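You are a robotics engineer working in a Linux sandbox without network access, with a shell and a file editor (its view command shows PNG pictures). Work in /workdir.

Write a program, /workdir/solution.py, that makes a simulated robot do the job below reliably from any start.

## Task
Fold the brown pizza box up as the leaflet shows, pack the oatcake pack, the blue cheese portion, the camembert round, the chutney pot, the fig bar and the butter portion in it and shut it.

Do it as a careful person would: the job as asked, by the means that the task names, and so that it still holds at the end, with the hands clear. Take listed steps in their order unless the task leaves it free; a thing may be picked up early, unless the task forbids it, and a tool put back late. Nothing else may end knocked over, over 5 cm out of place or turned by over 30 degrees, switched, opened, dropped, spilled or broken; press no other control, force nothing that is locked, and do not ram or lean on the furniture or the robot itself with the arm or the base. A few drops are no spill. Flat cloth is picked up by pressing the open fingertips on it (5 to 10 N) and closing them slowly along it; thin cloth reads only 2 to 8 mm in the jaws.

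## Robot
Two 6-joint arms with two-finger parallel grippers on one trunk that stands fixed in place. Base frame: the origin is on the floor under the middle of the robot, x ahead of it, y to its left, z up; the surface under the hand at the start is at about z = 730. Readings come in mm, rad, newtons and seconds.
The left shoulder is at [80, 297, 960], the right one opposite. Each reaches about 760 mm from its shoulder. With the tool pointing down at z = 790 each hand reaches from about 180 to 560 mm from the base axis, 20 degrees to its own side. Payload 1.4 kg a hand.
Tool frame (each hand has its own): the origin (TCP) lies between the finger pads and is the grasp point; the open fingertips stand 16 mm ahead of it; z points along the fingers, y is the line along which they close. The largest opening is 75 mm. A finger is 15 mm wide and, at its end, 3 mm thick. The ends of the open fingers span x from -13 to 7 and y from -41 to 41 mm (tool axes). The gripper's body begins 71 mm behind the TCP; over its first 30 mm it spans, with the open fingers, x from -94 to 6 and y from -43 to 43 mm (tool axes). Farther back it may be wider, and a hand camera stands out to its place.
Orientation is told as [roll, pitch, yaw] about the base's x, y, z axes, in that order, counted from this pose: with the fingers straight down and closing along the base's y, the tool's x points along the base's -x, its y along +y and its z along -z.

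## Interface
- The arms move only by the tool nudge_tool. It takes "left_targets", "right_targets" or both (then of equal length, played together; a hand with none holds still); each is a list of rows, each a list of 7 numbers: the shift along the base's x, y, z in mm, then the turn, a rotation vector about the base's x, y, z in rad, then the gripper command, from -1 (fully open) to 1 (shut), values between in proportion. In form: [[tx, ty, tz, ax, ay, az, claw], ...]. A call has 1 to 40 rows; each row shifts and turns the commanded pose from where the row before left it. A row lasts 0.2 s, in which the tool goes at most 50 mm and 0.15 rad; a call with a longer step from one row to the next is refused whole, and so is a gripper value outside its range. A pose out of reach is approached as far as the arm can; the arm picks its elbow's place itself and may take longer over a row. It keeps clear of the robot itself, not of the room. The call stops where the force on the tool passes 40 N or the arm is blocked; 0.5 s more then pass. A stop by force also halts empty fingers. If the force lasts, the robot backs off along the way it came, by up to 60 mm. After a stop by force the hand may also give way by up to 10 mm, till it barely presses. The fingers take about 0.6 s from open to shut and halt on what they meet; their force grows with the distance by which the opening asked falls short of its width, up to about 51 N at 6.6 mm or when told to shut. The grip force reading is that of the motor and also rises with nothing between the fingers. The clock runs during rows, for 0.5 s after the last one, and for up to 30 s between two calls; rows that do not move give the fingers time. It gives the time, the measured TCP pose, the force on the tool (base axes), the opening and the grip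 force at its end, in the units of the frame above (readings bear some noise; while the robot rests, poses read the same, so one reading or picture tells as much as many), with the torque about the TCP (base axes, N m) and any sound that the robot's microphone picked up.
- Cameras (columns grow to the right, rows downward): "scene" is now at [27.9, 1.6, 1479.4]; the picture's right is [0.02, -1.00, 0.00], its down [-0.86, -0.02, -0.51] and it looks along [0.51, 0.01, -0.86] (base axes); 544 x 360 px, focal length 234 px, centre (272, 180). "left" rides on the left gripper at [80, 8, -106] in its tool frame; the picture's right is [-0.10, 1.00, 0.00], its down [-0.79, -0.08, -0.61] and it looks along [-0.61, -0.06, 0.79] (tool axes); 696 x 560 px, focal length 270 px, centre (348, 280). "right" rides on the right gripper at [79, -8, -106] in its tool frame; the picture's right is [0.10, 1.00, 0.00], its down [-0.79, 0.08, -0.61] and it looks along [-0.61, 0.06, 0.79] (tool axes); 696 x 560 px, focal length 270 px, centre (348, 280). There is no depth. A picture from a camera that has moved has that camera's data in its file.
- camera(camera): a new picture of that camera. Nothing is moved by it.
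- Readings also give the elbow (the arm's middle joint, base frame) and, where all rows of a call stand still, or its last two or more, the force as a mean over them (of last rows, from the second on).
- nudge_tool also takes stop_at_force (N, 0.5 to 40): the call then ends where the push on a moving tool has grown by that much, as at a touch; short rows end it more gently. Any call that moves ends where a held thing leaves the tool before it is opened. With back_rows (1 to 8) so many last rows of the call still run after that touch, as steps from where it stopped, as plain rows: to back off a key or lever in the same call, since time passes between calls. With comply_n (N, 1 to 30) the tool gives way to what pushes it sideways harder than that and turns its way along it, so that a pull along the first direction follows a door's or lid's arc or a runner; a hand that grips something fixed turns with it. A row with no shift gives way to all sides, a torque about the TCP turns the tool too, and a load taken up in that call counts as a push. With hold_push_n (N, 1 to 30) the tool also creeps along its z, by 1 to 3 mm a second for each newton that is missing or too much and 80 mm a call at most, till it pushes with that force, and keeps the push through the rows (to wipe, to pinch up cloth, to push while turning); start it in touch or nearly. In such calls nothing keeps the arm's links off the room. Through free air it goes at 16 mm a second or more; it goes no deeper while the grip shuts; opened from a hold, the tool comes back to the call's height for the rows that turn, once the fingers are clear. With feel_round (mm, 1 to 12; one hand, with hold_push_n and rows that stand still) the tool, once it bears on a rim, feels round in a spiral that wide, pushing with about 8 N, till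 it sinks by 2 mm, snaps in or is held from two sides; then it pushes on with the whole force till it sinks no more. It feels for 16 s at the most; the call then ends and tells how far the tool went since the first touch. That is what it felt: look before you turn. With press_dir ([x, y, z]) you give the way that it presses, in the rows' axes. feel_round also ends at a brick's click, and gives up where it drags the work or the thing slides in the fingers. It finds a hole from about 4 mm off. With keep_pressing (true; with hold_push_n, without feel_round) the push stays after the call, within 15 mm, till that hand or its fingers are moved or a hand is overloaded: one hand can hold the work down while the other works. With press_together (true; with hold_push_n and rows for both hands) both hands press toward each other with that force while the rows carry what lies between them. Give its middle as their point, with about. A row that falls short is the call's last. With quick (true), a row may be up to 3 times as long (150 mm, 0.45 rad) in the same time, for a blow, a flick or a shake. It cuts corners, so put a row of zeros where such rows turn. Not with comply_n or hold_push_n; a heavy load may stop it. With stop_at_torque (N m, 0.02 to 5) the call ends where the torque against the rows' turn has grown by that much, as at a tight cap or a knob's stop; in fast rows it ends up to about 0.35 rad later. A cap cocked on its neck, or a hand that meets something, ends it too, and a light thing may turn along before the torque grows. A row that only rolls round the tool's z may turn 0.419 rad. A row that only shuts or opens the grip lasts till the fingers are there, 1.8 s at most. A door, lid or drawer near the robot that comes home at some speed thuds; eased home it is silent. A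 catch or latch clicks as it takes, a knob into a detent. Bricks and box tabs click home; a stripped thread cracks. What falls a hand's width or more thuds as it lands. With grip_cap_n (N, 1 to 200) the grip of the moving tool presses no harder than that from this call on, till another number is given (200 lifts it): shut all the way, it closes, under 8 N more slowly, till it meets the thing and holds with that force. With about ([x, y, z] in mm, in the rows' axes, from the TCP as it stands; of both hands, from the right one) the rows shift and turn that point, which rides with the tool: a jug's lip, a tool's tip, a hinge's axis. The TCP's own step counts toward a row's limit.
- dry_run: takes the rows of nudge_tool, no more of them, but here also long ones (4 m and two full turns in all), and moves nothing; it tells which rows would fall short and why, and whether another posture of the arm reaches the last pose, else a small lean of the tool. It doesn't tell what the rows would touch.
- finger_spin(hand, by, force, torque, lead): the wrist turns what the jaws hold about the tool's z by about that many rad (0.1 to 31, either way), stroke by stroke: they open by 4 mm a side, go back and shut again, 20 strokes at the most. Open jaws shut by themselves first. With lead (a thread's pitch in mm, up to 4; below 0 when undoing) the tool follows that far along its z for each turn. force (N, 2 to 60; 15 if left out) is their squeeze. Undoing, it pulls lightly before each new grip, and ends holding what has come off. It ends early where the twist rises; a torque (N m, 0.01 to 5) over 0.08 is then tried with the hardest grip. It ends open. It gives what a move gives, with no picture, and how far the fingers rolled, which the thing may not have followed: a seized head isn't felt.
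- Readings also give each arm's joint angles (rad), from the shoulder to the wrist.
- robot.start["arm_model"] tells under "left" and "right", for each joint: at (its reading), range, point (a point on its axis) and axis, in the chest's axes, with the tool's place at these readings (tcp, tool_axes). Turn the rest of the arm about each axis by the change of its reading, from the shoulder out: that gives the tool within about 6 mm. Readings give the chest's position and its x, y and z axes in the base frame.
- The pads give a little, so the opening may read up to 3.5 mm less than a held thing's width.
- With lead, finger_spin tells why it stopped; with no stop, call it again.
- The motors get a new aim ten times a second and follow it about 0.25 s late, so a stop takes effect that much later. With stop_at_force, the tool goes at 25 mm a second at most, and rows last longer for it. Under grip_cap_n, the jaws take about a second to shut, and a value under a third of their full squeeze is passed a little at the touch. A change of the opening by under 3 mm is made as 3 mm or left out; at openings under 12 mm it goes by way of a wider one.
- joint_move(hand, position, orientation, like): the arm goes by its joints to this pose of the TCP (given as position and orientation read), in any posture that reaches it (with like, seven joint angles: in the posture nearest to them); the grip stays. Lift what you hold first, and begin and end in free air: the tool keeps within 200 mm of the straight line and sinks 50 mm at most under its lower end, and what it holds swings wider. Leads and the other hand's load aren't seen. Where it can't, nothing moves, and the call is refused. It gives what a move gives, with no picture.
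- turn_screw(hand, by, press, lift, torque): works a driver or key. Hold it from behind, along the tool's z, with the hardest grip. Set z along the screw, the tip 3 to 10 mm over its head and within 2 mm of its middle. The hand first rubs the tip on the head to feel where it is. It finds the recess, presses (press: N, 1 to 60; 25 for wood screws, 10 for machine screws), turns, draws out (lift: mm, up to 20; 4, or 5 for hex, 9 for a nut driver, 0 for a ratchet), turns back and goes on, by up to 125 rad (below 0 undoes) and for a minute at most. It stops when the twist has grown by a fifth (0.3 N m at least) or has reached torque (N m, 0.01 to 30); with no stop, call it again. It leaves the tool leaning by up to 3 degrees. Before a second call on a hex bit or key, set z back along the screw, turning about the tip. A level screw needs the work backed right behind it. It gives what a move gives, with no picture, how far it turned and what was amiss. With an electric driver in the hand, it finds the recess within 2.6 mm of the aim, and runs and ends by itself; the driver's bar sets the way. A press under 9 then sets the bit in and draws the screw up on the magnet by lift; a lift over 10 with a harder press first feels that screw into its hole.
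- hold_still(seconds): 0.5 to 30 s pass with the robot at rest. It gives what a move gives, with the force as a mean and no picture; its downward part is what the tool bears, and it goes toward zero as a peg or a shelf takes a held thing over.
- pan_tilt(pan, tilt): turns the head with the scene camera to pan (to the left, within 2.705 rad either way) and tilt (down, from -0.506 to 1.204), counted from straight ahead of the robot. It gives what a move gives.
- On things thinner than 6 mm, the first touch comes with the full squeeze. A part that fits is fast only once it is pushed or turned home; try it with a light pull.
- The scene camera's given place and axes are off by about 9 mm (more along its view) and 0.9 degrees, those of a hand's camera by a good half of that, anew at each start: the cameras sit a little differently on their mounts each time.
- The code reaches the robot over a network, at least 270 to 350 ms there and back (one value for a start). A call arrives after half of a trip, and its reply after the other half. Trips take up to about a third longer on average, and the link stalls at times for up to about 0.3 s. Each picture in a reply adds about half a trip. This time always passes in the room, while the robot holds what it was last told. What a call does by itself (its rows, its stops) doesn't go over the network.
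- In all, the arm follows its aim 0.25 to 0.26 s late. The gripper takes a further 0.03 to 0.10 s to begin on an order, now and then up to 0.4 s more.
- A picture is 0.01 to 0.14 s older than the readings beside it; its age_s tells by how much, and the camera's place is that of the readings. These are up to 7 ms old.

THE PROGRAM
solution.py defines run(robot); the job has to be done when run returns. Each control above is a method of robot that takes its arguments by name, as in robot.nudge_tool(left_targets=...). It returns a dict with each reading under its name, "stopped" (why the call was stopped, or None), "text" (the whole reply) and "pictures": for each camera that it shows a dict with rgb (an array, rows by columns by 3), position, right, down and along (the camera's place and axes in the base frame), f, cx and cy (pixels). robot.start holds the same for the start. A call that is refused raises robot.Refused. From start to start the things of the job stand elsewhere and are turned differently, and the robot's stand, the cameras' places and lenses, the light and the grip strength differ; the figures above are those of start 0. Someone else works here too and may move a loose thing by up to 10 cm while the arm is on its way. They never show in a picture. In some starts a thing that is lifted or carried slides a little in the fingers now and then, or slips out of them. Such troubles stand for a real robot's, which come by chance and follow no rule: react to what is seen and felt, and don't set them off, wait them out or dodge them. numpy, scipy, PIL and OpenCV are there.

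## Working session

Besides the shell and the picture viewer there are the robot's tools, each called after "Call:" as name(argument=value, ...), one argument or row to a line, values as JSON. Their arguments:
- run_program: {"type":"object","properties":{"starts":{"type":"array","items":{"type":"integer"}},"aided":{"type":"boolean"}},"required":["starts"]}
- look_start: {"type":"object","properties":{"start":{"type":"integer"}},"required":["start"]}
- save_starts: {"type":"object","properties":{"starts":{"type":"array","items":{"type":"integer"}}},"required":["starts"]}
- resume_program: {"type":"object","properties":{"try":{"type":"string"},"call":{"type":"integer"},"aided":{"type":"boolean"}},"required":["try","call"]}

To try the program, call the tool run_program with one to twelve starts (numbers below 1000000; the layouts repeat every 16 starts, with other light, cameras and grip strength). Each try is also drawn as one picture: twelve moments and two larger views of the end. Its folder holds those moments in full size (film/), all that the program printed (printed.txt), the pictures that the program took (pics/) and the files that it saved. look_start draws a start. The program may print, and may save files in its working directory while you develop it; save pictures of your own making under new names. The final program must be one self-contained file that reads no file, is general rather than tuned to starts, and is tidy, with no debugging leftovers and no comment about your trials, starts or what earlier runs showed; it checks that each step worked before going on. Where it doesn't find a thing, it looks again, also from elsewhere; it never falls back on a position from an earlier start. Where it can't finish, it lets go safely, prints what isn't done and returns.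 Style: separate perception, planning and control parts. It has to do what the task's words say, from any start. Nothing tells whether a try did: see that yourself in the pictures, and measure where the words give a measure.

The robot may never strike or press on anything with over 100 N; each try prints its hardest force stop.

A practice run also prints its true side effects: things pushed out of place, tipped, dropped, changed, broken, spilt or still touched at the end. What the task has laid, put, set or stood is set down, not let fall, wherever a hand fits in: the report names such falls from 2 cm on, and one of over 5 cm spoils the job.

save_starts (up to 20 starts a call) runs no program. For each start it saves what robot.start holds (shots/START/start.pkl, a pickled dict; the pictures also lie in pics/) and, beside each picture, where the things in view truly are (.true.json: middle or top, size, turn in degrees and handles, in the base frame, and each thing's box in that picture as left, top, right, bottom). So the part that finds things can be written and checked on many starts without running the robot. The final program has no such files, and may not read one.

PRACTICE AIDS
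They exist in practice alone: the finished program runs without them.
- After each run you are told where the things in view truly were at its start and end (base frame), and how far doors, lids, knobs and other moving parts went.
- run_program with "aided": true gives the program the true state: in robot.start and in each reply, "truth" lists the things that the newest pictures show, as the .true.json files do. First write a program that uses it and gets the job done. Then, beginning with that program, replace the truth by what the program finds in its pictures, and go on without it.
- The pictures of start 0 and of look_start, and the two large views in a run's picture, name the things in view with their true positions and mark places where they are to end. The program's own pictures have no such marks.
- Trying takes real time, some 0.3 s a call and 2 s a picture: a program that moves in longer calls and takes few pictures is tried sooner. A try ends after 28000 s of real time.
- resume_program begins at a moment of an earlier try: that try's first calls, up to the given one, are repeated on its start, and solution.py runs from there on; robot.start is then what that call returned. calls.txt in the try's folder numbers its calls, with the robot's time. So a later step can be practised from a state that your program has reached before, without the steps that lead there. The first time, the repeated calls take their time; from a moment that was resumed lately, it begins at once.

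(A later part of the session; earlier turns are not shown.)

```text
truly, at the end (base frame, mm): steel tray middle [508.0, 146.0, 736.0], turned -99.0 degrees; brown pizza box wall top middle [462.0, 9.0, 781.0], turned to 85.8 degrees (shut 90.0, open 0.0); brown pizza box front wall middle [462.0, 13.0, 756.0], turned to 89.4 degrees (shut 90.0, open 0.0); brown pizza box inner wall middle [462.0, 6.0, 757.0], turned to 93.3 degrees (shut 90.0, open 0.0); brown pizza box right back ear middle [384.0, -178.0, 756.0], turned to 89.5 degrees (shut 90.0, open 0.0)
truly, parts that move: brown pizza box right front ear turns from 90 (shut) to 0 (open) degrees: -0 at the start, -2.6 to 151.1 on the way, 89.6 at the end; brown pizza box right side turns from 90 (shut) to 0 (open) degrees: 0 at the start, 0 to 136.3 on the way, 89.5 at the end; brown pizza box front wall turns from 90 (shut) to 0 (open) degrees: -0 at the start, -2.2 to 90.6 on the way, 89.4 at the end; brown pizza box wall top turns from 90 (shut) to 0 (open) degrees: -0 at the start, -0.1 to 95.7 on the way, 85.8 at the end; brown pizza box inner wall turns from 90 (shut) to 0 (open) degrees: 0 at the start, 0 to 108.4 on the way, 93.3 at the end; brown pizza box right back ear turns from 90 (shut) to 0 (open) degrees: 0 at the start, -2.8 to 150 on the way, 89.5 at the end; brown pizza box back wall turns from 90 (shut) to 0 (open) degrees: -0 at the start, -1 to 90.5 on the way, 88.5 at the end; brown pizza box right lid wing turns from 90 (shut) to 0 (open) degrees: 0 at the start, 0 to 152.7 on the way, 89.7 at the end
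The box is folded, packed and shut.

start 216: the program ran to its end; ended at 1322 s after 521 calls; force stops 1, the hardest at 40 N; side effects: none; picture: runs/073_start216/film.png
truly, at the start (base frame, mm): brown pizza box middle [470.0, -182.0, 731.0], turned 173.0 degrees; oatcake pack middle [525.0, 261.0, 743.0], turned 144.0 degrees; brown pizza box inside top [469.0, -183.0, 733.0], turned 173.0 degrees; blue cheese portion middle [463.0, 305.0, 742.0], turned 144.0 degrees; camembert round middle [476.0, 192.0, 743.0], turned 144.0 degrees; chutney pot middle [414.0, 236.0, 743.0], turned 144.0 degrees; fig bar middle [426.0, 123.0, 742.0], turned 144.0 degrees; butter portion middle [365.0, 167.0, 742.0], turned 144.0 degrees; steel tray middle [445.0, 214.0, 736.0], turned 144.0 degrees; brown pizza box right front ear middle [368.0, -42.0, 731.0], turned to -0.0 degrees (shut 90.0, open 0.0); brown pizza box right side middle [352.0, -166.0, 731.0], turned to 0.0 degrees (shut 90.0, open 0.0); brown pizza box front wall middle [486.0, -59.0, 731.0], turned to -0.0 degrees (shut 90.0, open 0.0); brown pizza box wall top middle [489.0, -31.0, 731.0], turned to -0.0 degrees (shut 90.0, open 0.0); brown pizza box inner wall middle [493.0, -4.0, 731.0], turned to 0.0 degrees (shut 90.0, open 0.0); brown pizza box right back ear middle [336.0, -288.0, 731.0], turned to 0.0 degrees (shut 90.0, open 0.0); red napkin middle [715.0, 298.0, 747.0], its own corners [[694.0, 402.0, 731.0], [621.0, 286.0, 735.0], [706.0, 154.0, 756.0], [817.0, 354.0, 731.0]], 35% lying open
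truly, at the end (base frame, mm): brown pizza box middle [417.0, -78.0, 731.0], turned 179.0 degrees; steel tray middle [445.0, 214.0, 736.0], turned 144.0 degrees; brown pizza box wall top middle [419.0, 18.0, 781.0], turned to 89.3 degrees (shut 90.0, open 0.0); brown pizza box front wall middle [419.0, 22.0, 756.0], turned to 89.4 degrees (shut 90.0, open 0.0); brown pizza box lid flap middle [419.0, 10.0, 756.0], turned to 86.0 degrees (shut 90.0, open 0.0); brown pizza box right back ear middle [349.0, -173.0, 756.0], turned to 89.4 degrees (shut 90.0, open 0.0)
truly, parts that move: brown pizza box right front ear turns from 90 (shut) to 0 (open) degrees: -0 at the start, -5 to 150.6 on the way, 89.6 at the end; brown pizza box right side turns from 90 (shut) to 0 (open) degrees: 0 at the start, 0 to 138 on the way, 89.5 at the end; brown pizza box front wall turns from 90 (shut) to 0 (open) degrees: -0 at the start, -0.9 to 90.6 on the way, 89.4 at the end; brown pizza box wall top turns from 90 (shut) to 0 (open) degrees: -0 at the start, -0.1 to 96.6 on the way, 89.3 at the end; brown pizza box inner wall turns from 90 (shut) to 0 (open) degrees: 0 at the start, 0 to 111.6 on the way, 89.9 at the end; brown pizza box right back ear turns from 90 (shut) to 0 (open) degrees: 0 at the start, -5.2 to 149.3 on the way, 89.4 at the end; brown pizza box back wall turns from 90 (shut) to 0 (open) degrees: -0 at the start, -1.5 to 90.5 on the way, 87.5 at the end; brown pizza box right lid wing turns from 90 (shut) to 0 (open) degrees: 0 at the start, 0 to 152.2 on the way, 90 at the end
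The box is folded, packed and shut.

start 217: the program ran to its end; ended at 1224 s after 459 calls; force stops 1, the hardest at 40 N; side effects: none; picture: runs/073_start217/film.png
truly, at the start (base frame, mm): brown pizza box middle [461.0, -306.0, 731.0], turned 179.0 degrees; oatcake pack middle [402.0, 14.0, 743.0], turned -9.0 degrees; brown pizza box inside top [461.0, -308.0, 733.0], turned 179.0 degrees; blue cheese portion middle [477.0, 2.0, 742.0], turned -9.0 degrees; camembert round middle [415.0, 98.0, 743.0], turned -9.0 degrees; chutney pot middle [491.0, 86.0, 743.0], turned -9.0 degrees; fig bar middle [429.0, 182.0, 742.0], turned -9.0 degrees; butter portion middle [504.0, 170.0, 742.0], turned -9.0 degrees; brown pizza box right front ear middle [346.0, -178.0, 731.0], turned to -0.0 degrees (shut 90.0, open 0.0); brown pizza box front wall middle [464.0, -182.0, 731.0], turned to -0.0 degrees (shut 90.0, open 0.0); brown pizza box wall top middle [465.0, -155.0, 731.0], turned to -0.0 degrees (shut 90.0, open 0.0); brown pizza box inner wall middle [465.0, -127.0, 731.0], turned to 0.0 degrees (shut 90.0, open 0.0); brown pizza box right side middle [342.0, -303.0, 731.0], turned to 0.0 degrees (shut 90.0, open 0.0); steel tray middle [453.0, 92.0, 736.0], turned -9.0 degrees; brown pizza box left front ear middle [582.0, -184.0, 731.0], turned to -0.0 degrees (shut 90.0, open 0.0); brown pizza box right back ear middle [339.0, -426.0, 731.0], turned to 0.0 degrees (shut 90.0, open 0.0)
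truly, at the end (base frame, mm): brown pizza box right back ear middle [353.0, -274.0, 756.0], turned to 89.5 degrees (shut 90.0, open 0.0); brown pizza box back wall middle [419.0, -280.0, 756.0], turned to 88.0 degrees (shut 90.0, open 0.0); steel tray middle [453.0, 92.0, 736.0], turned -9.0 degrees; brown pizza box right lid wing middle [332.0, -182.0, 758.0], turned to 87.9 degrees (shut 90.0, open 0.0); brown pizza box right side middle [328.0, -178.0, 756.0], turned to 89.8 degrees (shut 90.0, open 0.0); brown pizza box lid middle [422.0, -187.0, 777.0], turned to 93.9 degrees (shut 90.0, open 0.0)
truly, parts that move: brown pizza box right front ear turns from 90 (shut) to 0 (open) degrees: -0 at the start, -6.8 to 151.1 on the way, 89.6 at the end; brown pizza box front wall turns from 90 (shut) to 0 (open) degrees: -0 at the start, -1.2 to 90.6 on the way, 89.4 at the end; brown pizza box wall top turns from 90 (shut) to 0 (open) degrees: -0 at the start, -0.1 to 98.3 on the way, 88.1 at the end; brown pizza box inner wall turns from 90 (shut) to 0 (open) degrees: 0 at the start, 0 to 112 on the way, 91.1 at the end; brown pizza box right side turns from 90 (shut) to 0 (open) degrees: 0 at the start, 0 to 139.3 on the way, 89.8 at the end; brown pizza box left front ear turns from 90 (shut) to 0 (open) degrees: -0 at the start, -27.8 to 144.6 on the way, 89.6 at the end; brown pizza box right back ear turns from 90 (shut) to 0 (open) degrees: 0 at the start, -7 to 150.4 on the way, 89.5 at the end; brown pizza box left side turns from 90 (shut) to 0 (open) degrees: 0 at the start, 0 to 148 on the way, 89.5 at the end
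The box is folded, packed and shut.

start 218: the program ran to its end; ended at 1457 s after 545 calls; force stops 4, the hardest at 40 N; side effects: none; picture: runs/073_start218/film.png
truly, at the start (base frame, mm): brown pizza box middle [396.0, -283.0, 731.0], turned -178.0 degrees; oatcake pack middle [331.0, 125.0, 743.0], turned -109.0 degrees; brown pizza box inside top [396.0, -285.0, 733.0], turned -178.0 degrees; blue cheese portion middle [306.0, 53.0, 742.0], turned -109.0 degrees; camembert round middle [411.0, 98.0, 743.0], turned -109.0 degrees; chutney pot middle [387.0, 26.0, 743.0], turned -109.0 degrees; fig bar middle [492.0, 71.0, 742.0], turned -109.0 degrees; butter portion middle [467.0, -1.0, 742.0], turned -109.0 degrees; steel tray middle [399.0, 62.0, 736.0], turned -109.0 degrees; brown pizza box right front ear middle [272.0, -164.0, 731.0], turned to -0.0 degrees (shut 90.0, open 0.0); brown pizza box wall top middle [390.0, -132.0, 731.0], turned to -0.0 degrees (shut 90.0, open 0.0); brown pizza box inner wall middle [388.0, -105.0, 731.0], turned to 0.0 degrees (shut 90.0, open 0.0); brown pizza box front wall middle [391.0, -160.0, 731.0], turned to -0.0 degrees (shut 90.0, open 0.0); brown pizza box right side middle [278.0, -289.0, 731.0], turned to 0.0 degrees (shut 90.0, open 0.0); brown pizza box left front ear middle [509.0, -153.0, 731.0], turned to -0.0 degrees (shut 90.0, open 0.0); brown pizza box left side middle [515.0, -278.0, 731.0], turned to 0.0 degrees (shut 90.0, open 0.0)
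truly, at the end (base frame, mm): brown pizza box right back ear middle [349.0, -288.0, 756.0], turned to 89.4 degrees (shut 90.0, open 0.0); brown pizza box back wall middle [416.0, -294.0, 756.0], turned to 87.6 degrees (shut 90.0, open 0.0); steel tray middle [399.0, 62.0, 736.0], turned -109.0 degrees; brown pizza box right lid wing middle [327.0, -196.0, 758.0], turned to 87.9 degrees (shut 90.0, open 0.0); brown pizza box right side middle [323.0, -192.0, 756.0], turned to 89.5 degrees (shut 90.0, open 0.0); brown pizza box lid middle [417.0, -200.0, 778.0], turned to 94.1 degrees (shut 90.0, open 0.0); red napkin middle [665.0, 198.0, 747.0], its own corners [[644.0, 302.0, 731.0], [572.0, 185.0, 735.0], [656.0, 54.0, 756.0], [767.0, 254.0, 731.0]], 35% lying open
truly, parts that move: brown pizza box right front ear turns from 90 (shut) to 0 (open) degrees: -0 at the start, -1.5 to 151 on the way, 89.6 at the end; brown pizza box wall top turns from 90 (shut) to 0 (open) degrees: -0 at the start, -0.1 to 98.1 on the way, 90.5 at the end; brown pizza box inner wall turns from 90 (shut) to 0 (open) degrees: 0 at the start, -0.1 to 112.1 on the way, 88.6 at the end; brown pizza box front wall turns from 90 (shut) to 0 (open) degrees: -0 at the start, -1 to 90.7 on the way, 89.4 at the end; brown pizza box right side turns from 90 (shut) to 0 (open) degrees: 0 at the start, 0 to 135.5 on the way, 89.5 at the end; brown pizza box left front ear turns from 90 (shut) to 0 (open) degrees: -0 at the start, -22.7 to 147.4 on the way, 89.6 at the end; brown pizza box left side turns from 90 (shut) to 0 (open) degrees: 0 at the start, 0 to 145.8 on the way, 89.5 at the end; brown pizza box back wall turns from 90 (shut) to 0 (open) degrees: -0 at the start, -1.6 to 90.5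 on the way, 87.6 at the end
The box is folded, packed and shut.

start 219: the program ran to its end; ended at 1275 s after 486 calls; force stops 0; side effects: none; picture: runs/073_start219/film.png
truly, at the start (base frame, mm): brown pizza box middle [405.0, -173.0, 731.0], turned 145.0 degrees; oatcake pack middle [357.0, 205.0, 743.0], turned -93.0 degrees; brown pizza box inside top [404.0, -175.0, 733.0], turned 145.0 degrees; blue cheese portion middle [353.0, 129.0, 742.0], turned -93.0 degrees; camembert round middle [442.0, 201.0, 743.0], turned -93.0 degrees; chutney pot middle [438.0, 125.0, 743.0], turned -93.0 degrees; fig bar middle [527.0, 196.0, 742.0], turned -93.0 degrees; butter portion middle [523.0, 120.0, 742.0], turned -93.0 degrees; brown pizza box right side middle [308.0, -106.0, 731.0], turned to 0.0 degrees (shut 90.0, open 0.0); brown pizza box right back ear middle [238.0, -207.0, 731.0], turned to 0.0 degrees (shut 90.0, open 0.0); steel tray middle [440.0, 163.0, 736.0], turned -93.0 degrees; brown pizza box right front ear middle [379.0, -3.0, 731.0], turned to 0.0 degrees (shut 90.0, open 0.0); brown pizza box back wall middle [335.0, -275.0, 731.0], turned to -0.0 degrees (shut 90.0, open 0.0); brown pizza box front wall middle [476.0, -72.0, 731.0], turned to -0.0 degrees (shut 90.0, open 0.0); brown pizza box wall top middle [492.0, -49.0, 731.0], turned to -0.0 degrees (shut 90.0, open 0.0); brown pizza box inner wall middle [507.0, -26.0, 731.0], turned to -0.0 degrees (shut 90.0, open 0.0)
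truly, at the end (base frame, mm): brown pizza box middle [422.0, -80.0, 731.0], turned 179.0 degrees; steel tray middle [440.0, 163.0, 736.0], turned -93.0 degrees; brown pizza box wall top middle [425.0, 16.0, 781.0], turned to 87.8 degrees (shut 90.0, open 0.0); brown pizza box front wall middle [425.0, 19.0, 756.0], turned to 89.4 degrees (shut 90.0, open 0.0); red napkin middle [665.0, 298.0, 747.0], its own corners [[644.0, 402.0, 731.0], [571.0, 286.0, 735.0], [656.0, 154.0, 756.0], [767.0, 354.0, 731.0]], 35% lying open; brown pizza box inner wall middle [425.0, 12.0, 757.0], turned to 91.3 degrees (shut 90.0, open 0.0); brown pizza box lid flap middle [425.0, 7.0, 759.0], turned to 86.8 degrees (shut 90.0, open 0.0); brown pizza box right back ear middle [353.0, -175.0, 756.0], turned to 89.4 degrees (shut 90.0, open 0.0)
truly, parts that move: brown pizza box right side turns from 90 (shut) to 0 (open) degrees: 0 at the start, 0 to 139.7 on the way, 89.5 at the end; brown pizza box right back ear turns from 90 (shut) to 0 (open) degrees: 0 at the start, -7.9 to 150.3 on the way, 89.4 at the end; brown pizza box right front ear turns from 90 (shut) to 0 (open) degrees: 0 at the start, -7.6 to 151.1 on the way, 89.6 at the end; brown pizza box back wall turns from 90 (shut) to 0 (open) degrees: -0 at the start, -0.9 to 90.5 on the way, 87.4 at the end; brown pizza box front wall turns from 90 (shut) to 0 (open) degrees: -0 at the start, -1.5 to 90.7 on the way, 89.4 at the end; brown pizza box wall top turns from 90 (shut) to 0 (open) degrees: -0 at the start, -0.1 to 97.3 on the way, 87.8 at the end; brown pizza box inner wall turns from 90 (shut) to 0 (open) degrees: -0 at the start, -0 to 111.1 on the way, 91.3 at the end; brown pizza box left back ear turns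 from 90 (shut) to 0 (open) degrees: 0 at the start, -27.9 to 149.9 on the way, 89.4 at the end
The box is folded, packed and shut.

start 221: the program ran to its end; ended at 1253 s after 477 calls; force stops 1, the hardest at 40 N; side effects: none; picture: runs/073_start221/film.png
truly, at the start (base frame, mm): brown pizza box middle [414.0, -173.0, 731.0], turned -178.0 degrees; oatcake pack middle [392.0, 196.0, 743.0], turned -91.0 degrees; brown pizza box inside top [414.0, -175.0, 733.0], turned -178.0 degrees; blue cheese portion middle [391.0, 120.0, 742.0], turned -91.0 degrees; camembert round middle [477.0, 195.0, 743.0], turned -91.0 degrees; chutney pot middle [476.0, 119.0, 743.0], turned -91.0 degrees; fig bar middle [562.0, 194.0, 742.0], turned -91.0 degrees; butter portion middle [561.0, 118.0, 742.0], turned -91.0 degrees; brown pizza box right front ear middle [291.0, -52.0, 731.0], turned to -0.0 degrees (shut 90.0, open 0.0); brown pizza box right side middle [296.0, -177.0, 731.0], turned to -0.0 degrees (shut 90.0, open 0.0); brown pizza box front wall middle [410.0, -49.0, 731.0], turned to -0.0 degrees (shut 90.0, open 0.0); brown pizza box wall top middle [409.0, -21.0, 731.0], turned to -0.0 degrees (shut 90.0, open 0.0); brown pizza box inner wall middle [408.0, 6.0, 731.0], turned to 0.0 degrees (shut 90.0, open 0.0); steel tray middle [477.0, 157.0, 736.0], turned -91.0 degrees; brown pizza box right back ear middle [300.0, -300.0, 731.0], turned to 0.0 degrees (shut 90.0, open 0.0); brown pizza box left front ear middle [528.0, -44.0, 731.0], turned to -0.0 degrees (shut 90.0, open 0.0)
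truly, at the end (base frame, mm): brown pizza box middle [412.0, -87.0, 731.0], turned 178.0 degrees; steel tray middle [477.0, 157.0, 736.0], turned -91.0 degrees; brown pizza box wall top middle [415.0, 9.0, 781.0], turned to 89.6 degrees (shut 90.0, open 0.0); brown pizza box front wall middle [415.0, 12.0, 756.0], turned to 89.4 degrees (shut 90.0, open 0.0); brown pizza box inner wall middle [415.0, 5.0, 756.0], turned to 89.6 degrees (shut 90.0, open 0.0); brown pizza box lid flap middle [414.0, 1.0, 760.0], turned to 86.9 degrees (shut 90.0, open 0.0); brown pizza box right back ear middle [342.0, -181.0, 756.0], turned to 89.4 degrees (shut 90.0, open 0.0); brown pizza box back wall middle [409.0, -187.0, 756.0], turned to 87.4 degrees (shut 90.0, open 0.0)
truly, parts that move: brown pizza box right front ear turns from 90 (shut) to 0 (open) degrees: -0 at the start, -6.2 to 150.3 on the way, 89.6 at the end; brown pizza box right side turns from 90 (shut) to 0 (open) degrees: -0 at the start, -0 to 138.7 on the way, 89.5 at the end; brown pizza box front wall turns from 90 (shut) to 0 (open) degrees: -0 at the start, -1.5 to 90.8 on the way, 89.4 at the end; brown pizza box wall top turns from 90 (shut) to 0 (open) degrees: -0 at the start, -0.1 to 97.6 on the way, 89.6 at the end; brown pizza box inner wall turns from 90 (shut) to 0 (open) degrees: 0 at the start, 0 to 107.2 on the way, 89.6 at the end; brown pizza box right back ear turns from 90 (shut) to 0 (open) degrees: 0 at the start, -6.4 to 150.6 on the way, 89.4 at the end; brown pizza box left front ear turns from 90 (shut) to 0 (open) degrees: -0 at the start, -27.8 to 149 on the way, 89.6 at the end; brown pizza box back wall turns from 90 (shut) to 0 (open) degrees: -0 at the start, -1.2 to 90.5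 on the way, 87.4 at the end
The box is folded, packed and shut.

start 223: the program ran to its end; ended at 1261 s after 476 calls; force stops 0; side effects: none; picture: runs/073_start223/film.png
truly, at the start (base frame, mm): brown pizza box middle [531.0, -108.0, 731.0], turned 157.0 degrees; oatcake pack middle [465.0, 258.0, 743.0], turned -100.0 degrees; brown pizza box inside top [530.0, -110.0, 733.0], turned 157.0 degrees; blue cheese portion middle [452.0, 183.0, 742.0], turned -100.0 degrees; camembert round middle [549.0, 243.0, 743.0], turned -100.0 degrees; chutney pot middle [536.0, 168.0, 743.0], turned -100.0 degrees; fig bar middle [632.0, 229.0, 742.0], turned -100.0 degrees; butter portion middle [620.0, 154.0, 742.0], turned -100.0 degrees; brown pizza box right side middle [422.0, -61.0, 731.0], turned to 0.0 degrees (shut 90.0, open 0.0); brown pizza box right back ear middle [373.0, -174.0, 731.0], turned to 0.0 degrees (shut 90.0, open 0.0); brown pizza box right front ear middle [472.0, 54.0, 731.0], turned to -0.0 degrees (shut 90.0, open 0.0); steel tray middle [542.0, 206.0, 736.0], turned -100.0 degrees; brown pizza box right lid wing middle [333.0, -290.0, 731.0], turned to 0.0 degrees (shut 90.0, open 0.0); brown pizza box back wall middle [482.0, -222.0, 731.0], turned to -0.0 degrees (shut 90.0, open 0.0); brown pizza box front wall middle [580.0, 6.0, 731.0], turned to -0.0 degrees (shut 90.0, open 0.0); brown pizza box lid middle [434.0, -330.0, 731.0], turned to -0.0 degrees (shut 90.0, open 0.0)
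truly, at the end (base frame, mm): brown pizza box middle [450.0, -80.0, 731.0], turned 178.0 degrees; steel tray middle [542.0, 206.0, 736.0], turned -100.0 degrees; brown pizza box wall top middle [452.0, 16.0, 781.0], turned to 85.5 degrees (shut 90.0, open 0.0); brown pizza box front wall middle [452.0, 19.0, 756.0], turned to 89.4 degrees (shut 90.0, open 0.0); brown pizza box inner wall middle [452.0, 12.0, 757.0], turned to 93.6 degrees (shut 90.0, open 0.0); brown pizza box right back ear middle [381.0, -174.0, 756.0], turned to 89.9 degrees (shut 90.0, open 0.0)
truly, parts that move: brown pizza box right side turns from 90 (shut) to 0 (open) degrees: 0 at the start, 0 to 137.9 on the way, 89.5 at the end; brown pizza box right back ear turns from 90 (shut) to 0 (open) degrees: 0 at the start, -5.1 to 150.5 on the way, 89.9 at the end; brown pizza box right front ear turns from 90 (shut) to 0 (open) degrees: -0 at the start, -4.9 to 151.2 on the way, 89.6 at the end; brown pizza box right lid wing turns from 90 (shut) to 0 (open) degrees: 0 at the start, 0 to 152.4 on the way, 89.9 at the end; brown pizza box back wall turns from 90 (shut) to 0 (open) degrees: -0 at the start, -1.1 to 90.5 on the way, 88.1 at the end; brown pizza box front wall turns from 90 (shut) to 0 (open) degrees: -0 at the start, -1.3 to 90.7 on the way, 89.4 at the end; brown pizza box lid turns from 90 (shut) to 0 (open) degrees: -0 at the start, -1.8 to 93.9 on the way, 93.9 at the end; brown pizza box wall top turns from 90 (shut) to 0 (open) degrees: -0 at the start, -0.1 to 96.5 on the way, 85.5 at the end
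The box is folded, packed and shut.

start 225: the program ran to its end; ended at 1102 s after 425 calls; force stops 1, the hardest at 40 N; side effects: none; picture: runs/073_start225/film.png
truly, at the start (base frame, mm): brown pizza box middle [403.0, -279.0, 731.0], turned 154.0 degrees; oatcake pack middle [350.0, 71.0, 743.0], turned -87.0 degrees; brown pizza box inside top [402.0, -281.0, 733.0], turned 154.0 degrees; blue cheese portion middle [355.0, -5.0, 742.0], turned -87.0 degrees; camembert round middle [435.0, 76.0, 743.0], turned -87.0 degrees; chutney pot middle [440.0, 0.0, 743.0], turned -87.0 degrees; fig bar middle [520.0, 81.0, 742.0], turned -87.0 degrees; butter portion middle [525.0, 5.0, 742.0], turned -87.0 degrees; brown pizza box right side middle [296.0, -228.0, 731.0], turned to 0.0 degrees (shut 90.0, open 0.0); brown pizza box right front ear middle [351.0, -115.0, 731.0], turned to -0.0 degrees (shut 90.0, open 0.0); brown pizza box front wall middle [457.0, -168.0, 731.0], turned to -0.0 degrees (shut 90.0, open 0.0); brown pizza box wall top middle [469.0, -143.0, 731.0], turned to -0.0 degrees (shut 90.0, open 0.0); brown pizza box right back ear middle [243.0, -339.0, 731.0], turned to 0.0 degrees (shut 90.0, open 0.0); brown pizza box inner wall middle [481.0, -118.0, 731.0], turned to 0.0 degrees (shut 90.0, open 0.0); brown pizza box back wall middle [349.0, -391.0, 731.0], turned to -0.0 degrees (shut 90.0, open 0.0); brown pizza box left side middle [510.0, -331.0, 731.0], turned to 0.0 degrees (shut 90.0, open 0.0)
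truly, at the end (base frame, mm): brown pizza box middle [420.0, -194.0, 731.0], turned 179.0 degrees; oatcake pack middle [350.0, 71.0, 743.0], turned -86.0 degrees; brown pizza box inside top [420.0, -196.0, 733.0], turned 179.0 degrees; blue cheese portion middle [355.0, -5.0, 742.0], turned -86.0 degrees; camembert round middle [435.0, 76.0, 743.0], turned -86.0 degrees; chutney pot middle [440.0, 0.0, 743.0], turned -86.0 degrees; fig bar middle [520.0, 82.0, 742.0], turned -86.0 degrees; butter portion middle [515.0, 11.0, 742.0], turned -92.0 degrees; brown pizza box lid flap middle [413.0, -502.0, 854.0], turned to 77.9 degrees (shut 90.0, open 0.0); brown pizza box right lid wing middle [325.0, -415.0, 812.0], turned to 89.7 degrees (shut 90.0, open 0.0); brown pizza box lid middle [415.0, -422.0, 794.0], turned to 0.3 degrees (shut 90.0, open 0.0); brown pizza box left lid wing middle [506.0, -419.0, 812.0], turned to 86.0 degrees (shut 90.0, open 0.0); brown pizza box right back ear middle [351.0, -292.0, 756.0], turned to 83.1 degrees (shut 90.0, open 0.0); brown pizza box back wall middle [417.0, -315.0, 742.0], turned to 25.5 degrees (shut 90.0, open 0.0); brown pizza box left back ear middle [484.0, -294.0, 756.0], turned to 85.0 degrees (shut 90.0, open 0.0); steel tray middle [437.0, 38.0, 736.0], turned -86.0 degrees
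truly, parts that move: brown pizza box right side turns from 90 (shut) to 0 (open) degrees: 0 at the start, 0 to 146.1 on the way, 89.5 at the end; brown pizza box right front ear turns from 90 (shut) to 0 (open) degrees: -0 at the start, -23.4 to 149.5 on the way, 89.6 at the end; brown pizza box front wall turns from 90 (shut) to 0 (open) degrees: -0 at the start, -0.7 to 90.6 on the way, 89.4 at the end; brown pizza box wall top turns from 90 (shut) to 0 (open) degrees: -0 at the start, -0.1 to 97.7 on the way, 91.4 at the end; brown pizza box right back ear turns from 90 (shut) to 0 (open) degrees: 0 at the start, -23.9 to 146.8 on the way, 83.1 at the end; brown pizza box inner wall turns from 90 (shut) to 0 (open) degrees: 0 at the start, 0 to 112.1 on the way, 87.8 at the end; brown pizza box back wall turns from 90 (shut) to 0 (open) degrees: -0 at the start, -1.6 to 25.5 on the way, 25.5 at the end; brown pizza box left side turns from 90 (shut) to 0 (open) degrees: 0 at the start, 0 to 147.5 on the way, 89.6 at the end
Not done: raise the back wall; pack the foods; shut the lid

start 230: the program ran to its end; ended at 1090 s after 421 calls; force stops 0; side effects: none; picture: runs/073_start230/film.png
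truly, at the start (base frame, mm): brown pizza box middle [533.0, -262.0, 731.0], turned 170.0 degrees; oatcake pack middle [445.0, 153.0, 743.0], turned -100.0 degrees; blue cheese portion middle [432.0, 78.0, 742.0], turned -100.0 degrees; camembert round middle [529.0, 138.0, 743.0], turned -100.0 degrees; chutney pot middle [516.0, 63.0, 743.0], turned -100.0 degrees; fig bar middle [613.0, 123.0, 742.0], turned -100.0 degrees; butter portion middle [599.0, 49.0, 742.0], turned -100.0 degrees; brown pizza box right front ear middle [439.0, -118.0, 731.0], turned to -0.0 degrees (shut 90.0, open 0.0); brown pizza box right side middle [416.0, -241.0, 731.0], turned to 0.0 degrees (shut 90.0, open 0.0); brown pizza box front wall middle [555.0, -141.0, 731.0], turned to -0.0 degrees (shut 90.0, open 0.0); brown pizza box wall top middle [560.0, -113.0, 731.0], turned to -0.0 degrees (shut 90.0, open 0.0); brown pizza box inner wall middle [565.0, -86.0, 731.0], turned to 0.0 degrees (shut 90.0, open 0.0); brown pizza box right back ear middle [394.0, -362.0, 731.0], turned to 0.0 degrees (shut 90.0, open 0.0); steel tray middle [522.0, 101.0, 736.0], turned -100.0 degrees; brown pizza box back wall middle [511.0, -384.0, 731.0], turned to -0.0 degrees (shut 90.0, open 0.0); brown pizza box left front ear middle [672.0, -161.0, 731.0], turned to -0.0 degrees (shut 90.0, open 0.0)
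truly, at the end (base frame, mm): brown pizza box middle [452.0, -144.0, 731.0], turned 178.0 degrees; oatcake pack middle [445.0, 153.0, 743.0], turned -100.0 degrees; brown pizza box inside top [452.0, -145.0, 733.0], turned 178.0 degrees; blue cheese portion middle [432.0, 78.0, 742.0], turned -100.0 degrees; camembert round middle [529.0, 138.0, 743.0], turned -100.0 degrees; chutney pot middle [516.0, 63.0, 743.0], turned -100.0 degrees; fig bar middle [613.0, 123.0, 742.0], turned -100.0 degrees; butter portion middle [599.0, 49.0, 742.0], turned -100.0 degrees; brown pizza box lid flap middle [441.0, -450.0, 856.0], turned to 77.8 degrees (shut 90.0, open 0.0); brown pizza box right lid wing middle [354.0, -362.0, 813.0], turned to 89.7 degrees (shut 90.0, open 0.0); brown pizza box lid middle [444.0, -371.0, 794.0], turned to 2.4 degrees (shut 90.0, open 0.0); brown pizza box left lid wing middle [534.0, -369.0, 813.0], turned to 88.1 degrees (shut 90.0, open 0.0); brown pizza box right back ear middle [382.0, -239.0, 756.0], turned to 84.9 degrees (shut 90.0, open 0.0); brown pizza box back wall middle [447.0, -265.0, 742.0], turned to 24.5 degrees (shut 90.0, open 0.0); steel tray middle [522.0, 101.0, 736.0], turned -100.0 degrees; brown pizza box left back ear middle [515.0, -244.0, 756.0], turned to 84.7 degrees (shut 90.0, open 0.0)
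truly, parts that move: brown pizza box right front ear turns from 90 (shut) to 0 (open) degrees: -0 at the start, -7.7 to 150.8 on the way, 89.6 at the end; brown pizza box right side turns from 90 (shut) to 0 (open) degrees: 0 at the start, 0 to 139.7 on the way, 89.9 at the end; brown pizza box front wall turns from 90 (shut) to 0 (open) degrees: -0 at the start, -1.2 to 90.6 on the way, 89.4 at the end; brown pizza box wall top turns from 90 (shut) to 0 (open) degrees: -0 at the start, -0.2 to 97.4 on the way, 90.4 at the end; brown pizza box inner wall turns from 90 (shut) to 0 (open) degrees: 0 at the start, 0 to 111.2 on the way, 88.7 at the end; brown pizza box right back ear turns from 90 (shut) to 0 (open) degrees: 0 at the start, -8 to 150.2 on the way, 84.9 at the end; brown pizza box back wall turns from 90 (shut) to 0 (open) degrees: -0 at the start, -1.5 to 24.5 on the way, 24.5 at the end; brown pizza box left front ear turns from 90 (shut) to 0 (open) degrees: -0 at the start, -27.8 to 148.1 on the way, 89.6 at the end
Not done: raise the back wall; pack the foods; shut the lid
```

```bash
cd /workdir; ls runs/073_start225 runs/073_start225/pics | head -60; cat runs/073_start225/printed.txt | tail -20; wc -l src/*.py
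```

```text
runs/073_start225:
calls.txt
film
film.png
pics
printed.txt
solution.py

runs/073_start225/pics:
000_left.json
000_left.png
000_right.json
000_right.png
000_scene.json
000_scene.png
005_right.json
005_right.png
009_right.json
009_right.png
013_right.json
013_right.png
015_left.json
015_left.png
019_left.json
019_left.png
023_left.json
023_left.png
028_right.json
028_right.png
041_right.json
041_right.png
055_right.json
055_right.png
069_right.json
069_right.png
073_right.json
073_right.png
083_right.json
083_right.png
089_right.json
089_right.png
101_right.json
101_right.png
111_right.json
111_right.png
115_right.json
115_right.png
118_right.json
118_right.png
127_right.json
127_right.png
138_right.json
138_right.png
141_right.json
141_right.png
145_right.json
145_right.png
154_right.json
154_right.png
163_right.json
Not done: raise the back wall; pack the foods; shut the lid
   219 src/a_geom.py
   408 src/b_see.py
   125 src/c_food.py
   293 src/d_ctl.py
   931 src/e_plan.py
   219 src/f_pack.py
  2195 total
```

```bash
cd /workdir; sed -n 690,810p src/e_plan.py
```

```text
            return self.bench.carry(site.near_wing)
        self.work_on('flap', 40, None, site.near_wing)

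    def near_wing(self):
        name, site = 'near wing', self.bench.site
        if self.stands(name, 84):
            return True
        crease = Crease(name, self.belief.place)
        miss = abs(crease.point[0] - Crease(name, site.near_wing).point[0])
        if miss > self.bench.leeway(site.near_wing, 14) or not self.right.reaches(crease.point + HOVER * UP, crease.tool(-4), crease.finger, 75):
            return self.bench.carry(site.near_wing)
        self.work_on(name, 59, crease.place_for(np.clip(site.edge - 55, 220, 258), -10 if site.edge > 310 else -3), site.far_wing)

    def far_wing(self):
        site = self.bench.site
        if self.stands('far wing', 84):
            return True
        if self.bench.astray(site.far_wing, (22, 60, 12)):
            return self.bench.carry(site.far_wing)
        self.work_on('far wing', 60, None, site.packing)

    def hold_front(self):
        """Clamp the front wall with the left hand, keep the box off the tray, and press it on the table."""
        hand, bench = self.left, self.bench
        for arrived in (False, True):
            frame = bench.frame
            point = frame.at(-5, 95, 26)
            bench.travel(hand, point + 52 * UP, bench.front_pose(hand, (point, point + 55 * UP), -2), 45)
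            if not arrived:
                bench.confirm(hand)
        hand.go(point, speed=80)
        hand.go(width=9, squeeze=SHUT)
        hand.rest(3)
        self.body.play(cap=200)
        if not hand.holds(5, 16):
            raise Interrupted('missed the front wall')
        excess = self.belief.place[1] - bench.site.packing[1]
        if excess > 12:
            hand.go(point - excess * frame.Y, force=-2 * frame.Y, speed=50)
            hand.rest(2)
            self.body.play()
        felt = frame.local(hand.tip()[0])[1] - 95.7
        self.belief.place[:2] += felt * frame.Y[:2]
        self.belief.loosen(3, 1)
        hand.go(point + felt * frame.Y, force=-10 * UP)
        self.body.play()

    def back_wall(self):
        """Swing the lid up by its near wing, which folds the back wall; it then stands half open."""
        bench, hand = self.bench, self.right
        if 'back' in bench.doubts:
            bench.inspect(hand, (-150, -120, 150), 0, ['back'])
            if self.belief.angle('back') + self.belief.angle('lid') > 20:
                return True
        bench.inspect(hand, (0, -200, HOVER + 10), 90)
        if bench.astray(bench.site.packing, (25, 30, 9)):
            return bench.carry(bench.site.packing)
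        self.hold_front()
        frame, start = bench.frame, self.belief.angle('back')

        def pose(angle, rise=0):
            """The wing pivots between the pads; late in the swing the hand rolls along, to keep clear of the flap."""
            pivot = frame.on_lid(0.95 * angle, 0.05 * angle, -91, 142, 31) + rise * UP
            tools = (turn(frame.X, roll) @ upright(frame.place[2] + 90) for roll in np.arange(min(10 - 0.15 * angle, 66 - angle), -30, -3))
            R = first(tools, lambda R: hand.reaches(pivot + 10 * R[:, 2], R))
            return pivot + 10 * R[:, 2], R

        bench.travel(hand, *pose(start, 55), 40)
        hand.go(*pose(start), speed=70)
        hand.go(width=3, squeeze=20)
        hand.rest(4)
        self.body.play(cap=16)
        if not hand.holds(1, 10):
            raise Interrupted('missed the wing')
        bench.expect('back', 30, 0, 70)
        self.belief.set_angle('lid', 0, 3)
        for angle in np.linspace(start, 82, 15)[1:]:
            hand.go(*pose(angle))
        self.body.wait(12)
        for angle in np.linspace(82, 40, 9)[1:]:
            hand.go(*pose(angle))
        hand.go(width=26)
        hand.rest(2)
        hand.go(hand.aimed_tip()[0] + 60 * (frame.Y * sin(40) + UP * cos(40)))
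        self.body.play(cap=200)
        bench.let_go(self.left)
        self.belief.loosen(5, 1.5)

    def push_lid(self, back, lid, along, forward, down):
        """Lead the right fingertip to a point of the lid's outside, for these angles of back wall and lid."""
        frame = self.bench.frame
        point = frame.on_lid(back, lid, -5, along, -4)
        R = self.bench.front_pose(self.right, [point], 62 - 0.48 * lid, 20)
        self.right.go(point, R, force=forward * frame.Y - down * UP, speed=80 if lid < 20 else 45)

    def stand_lid_up(self):
        """With the box clamped, push the lid from behind till it leans forward a little."""
        bench, left, right = self.bench, self.left, self.right
        self.hold_front()
        frame, back, lid = bench.frame, self.belief.angle('back'), self.belief.angle('lid')
        _, y, z = frame.local(frame.on_lid(back, lid, 0, 188, 0))
        start = frame.at(-5, min(y - 40, -300), np.clip(z - 30, 50, 110))
        bench.travel(right, start, bench.front_pose(right, [start], 62, 20), 0)
        bench.expect('back', 55, 0, 95)
        for angle in np.linspace(back + lid + 8, 90, 5):
            self.push_lid(angle, 0, 140, 0.5, 0)
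        self.body.play()
        left.go(force=-10 * UP, moment=0.3 * frame.X)
        self.push_lid(90, 10, 138, 1, 0.5)
        self.push_lid(90, 20, 132, 0.5, 1.5)
        right.rest(2)
        self.body.play()
        left.go()
        left.go(width=30)
        left.rest(2)
        left.go(frame.at(-5, 96, 58), speed=80)
        left.go(frame.at(-5, 100, 80), bench.front_pose(left, [frame.at(-5, 100, 80)], -18))

    def back_stop(self):
        """Set the left fingertips against the front wall, so that the box doesn't slide."""
        hand, frame = self.left, self.bench.frame
```

View /workdir/runs/073_start225/film.png

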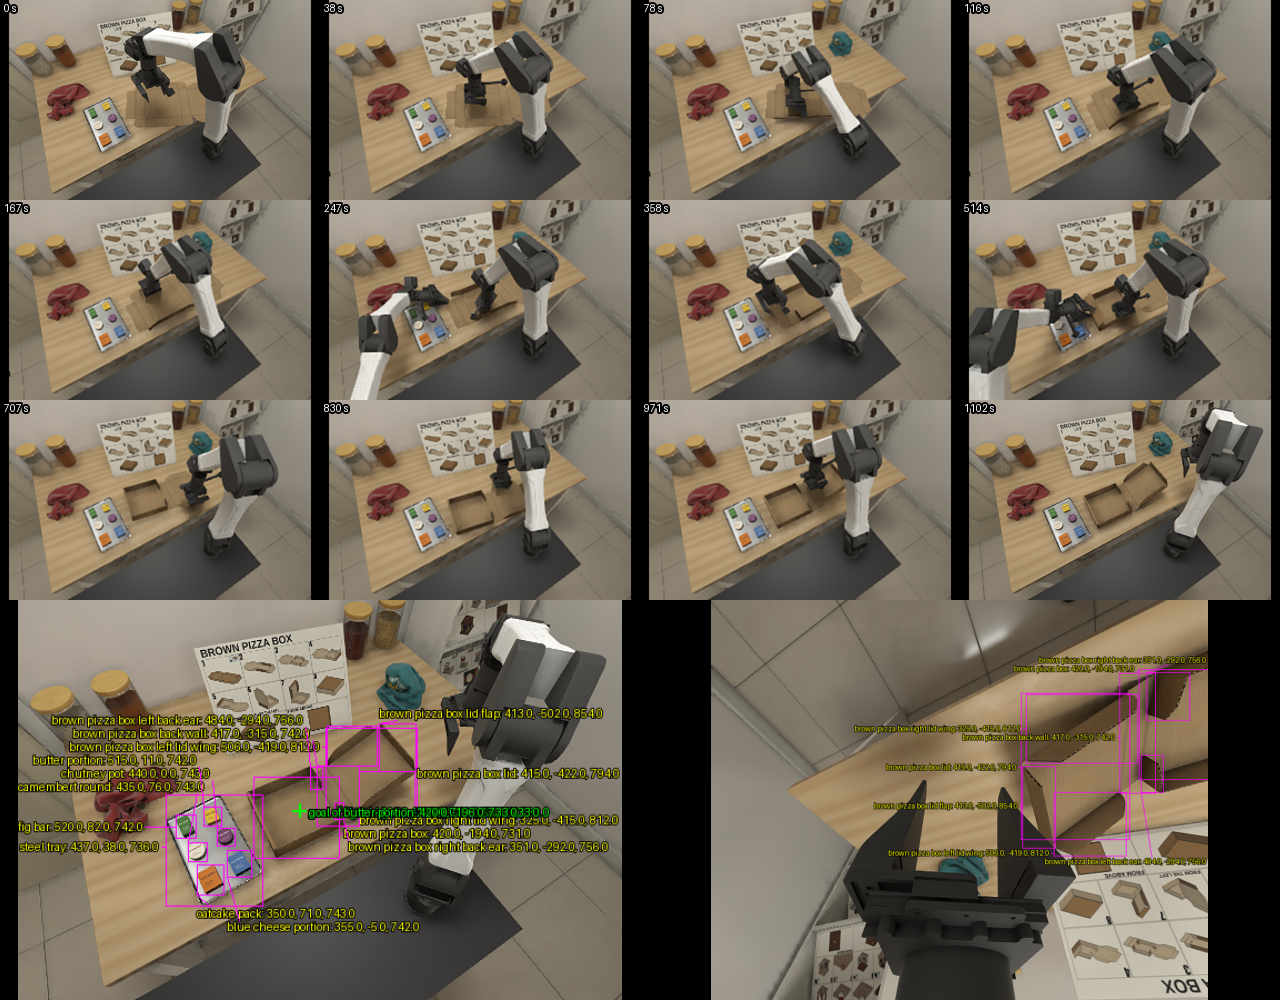

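```bash
cd /workdir; wc -l runs/073_start225/calls.txt runs/073_start230/calls.txt; tail -90 runs/073_start225/calls.txt | cut -c1-170
```

```text
  425 runs/073_start225/calls.txt
  421 runs/073_start230/calls.txt
  846 total
336 898.9 s nudge_tool
337 902.6 s nudge_tool
338 915.5 s hold_still
339 919.5 s nudge_tool
340 922.4 s nudge_tool
341 926.3 s nudge_tool
342 927.7 s hold_still
343 928.0 s camera
344 932.8 s nudge_tool
345 934.1 s hold_still
346 934.5 s camera
347 936.2 s hold_still
348 936.5 s camera
349 940.9 s nudge_tool
350 945.0 s nudge_tool
351 946.3 s hold_still
352 946.7 s camera
353 953.2 s nudge_tool
354 954.6 s hold_still
355 954.9 s camera
356 956.7 s hold_still
357 957.0 s camera
358 961.6 s nudge_tool
359 963.0 s hold_still
360 963.3 s camera
361 969.9 s nudge_tool
362 971.2 s hold_still
363 971.6 s camera
364 973.4 s hold_still
365 973.7 s camera
366 978.3 s nudge_tool
367 979.6 s hold_still
368 980.0 s camera
369 986.6 s nudge_tool
370 988.0 s hold_still
371 988.3 s camera
372 990.1 s hold_still
373 990.5 s camera
374 995.0 s nudge_tool
375 996.4 s hold_still
376 996.7 s camera
377 1003.5 s nudge_tool
378 1004.8 s hold_still
379 1005.2 s camera
380 1007.0 s hold_still
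381 1007.3 s camera
382 1011.9 s nudge_tool
383 1013.2 s hold_still
384 1013.6 s camera
385 1020.2 s nudge_tool
386 1021.5 s hold_still
387 1021.9 s camera
388 1023.6 s hold_still
389 1024.0 s camera
390 1028.6 s nudge_tool
391 1029.9 s hold_still
392 1030.3 s camera
393 1037.0 s nudge_tool
394 1038.3 s hold_still
395 1038.7 s camera
396 1040.5 s hold_still
397 1040.8 s camera
398 1045.4 s nudge_tool
399 1046.8 s hold_still
400 1047.1 s camera
401 1053.6 s nudge_tool
402 1055.0 s hold_still
403 1055.3 s camera
404 1057.1 s hold_still
405 1057.4 s camera
406 1061.9 s nudge_tool
407 1063.3 s hold_still
408 1063.6 s camera
409 1070.0 s nudge_tool
410 1071.4 s hold_still
411 1071.7 s camera
412 1073.5 s hold_still
413 1073.8 s camera
414 1078.3 s nudge_tool
415 1079.6 s hold_still
416 1080.0 s camera
417 1086.4 s nudge_tool
418 1087.7 s hold_still
419 1088.0 s camera
420 1089.8 s hold_still
421 1090.1 s camera
422 1094.7 s nudge_tool
423 1096.0 s hold_still
424 1096.3 s camera
425 1101.7 s nudge_tool
```

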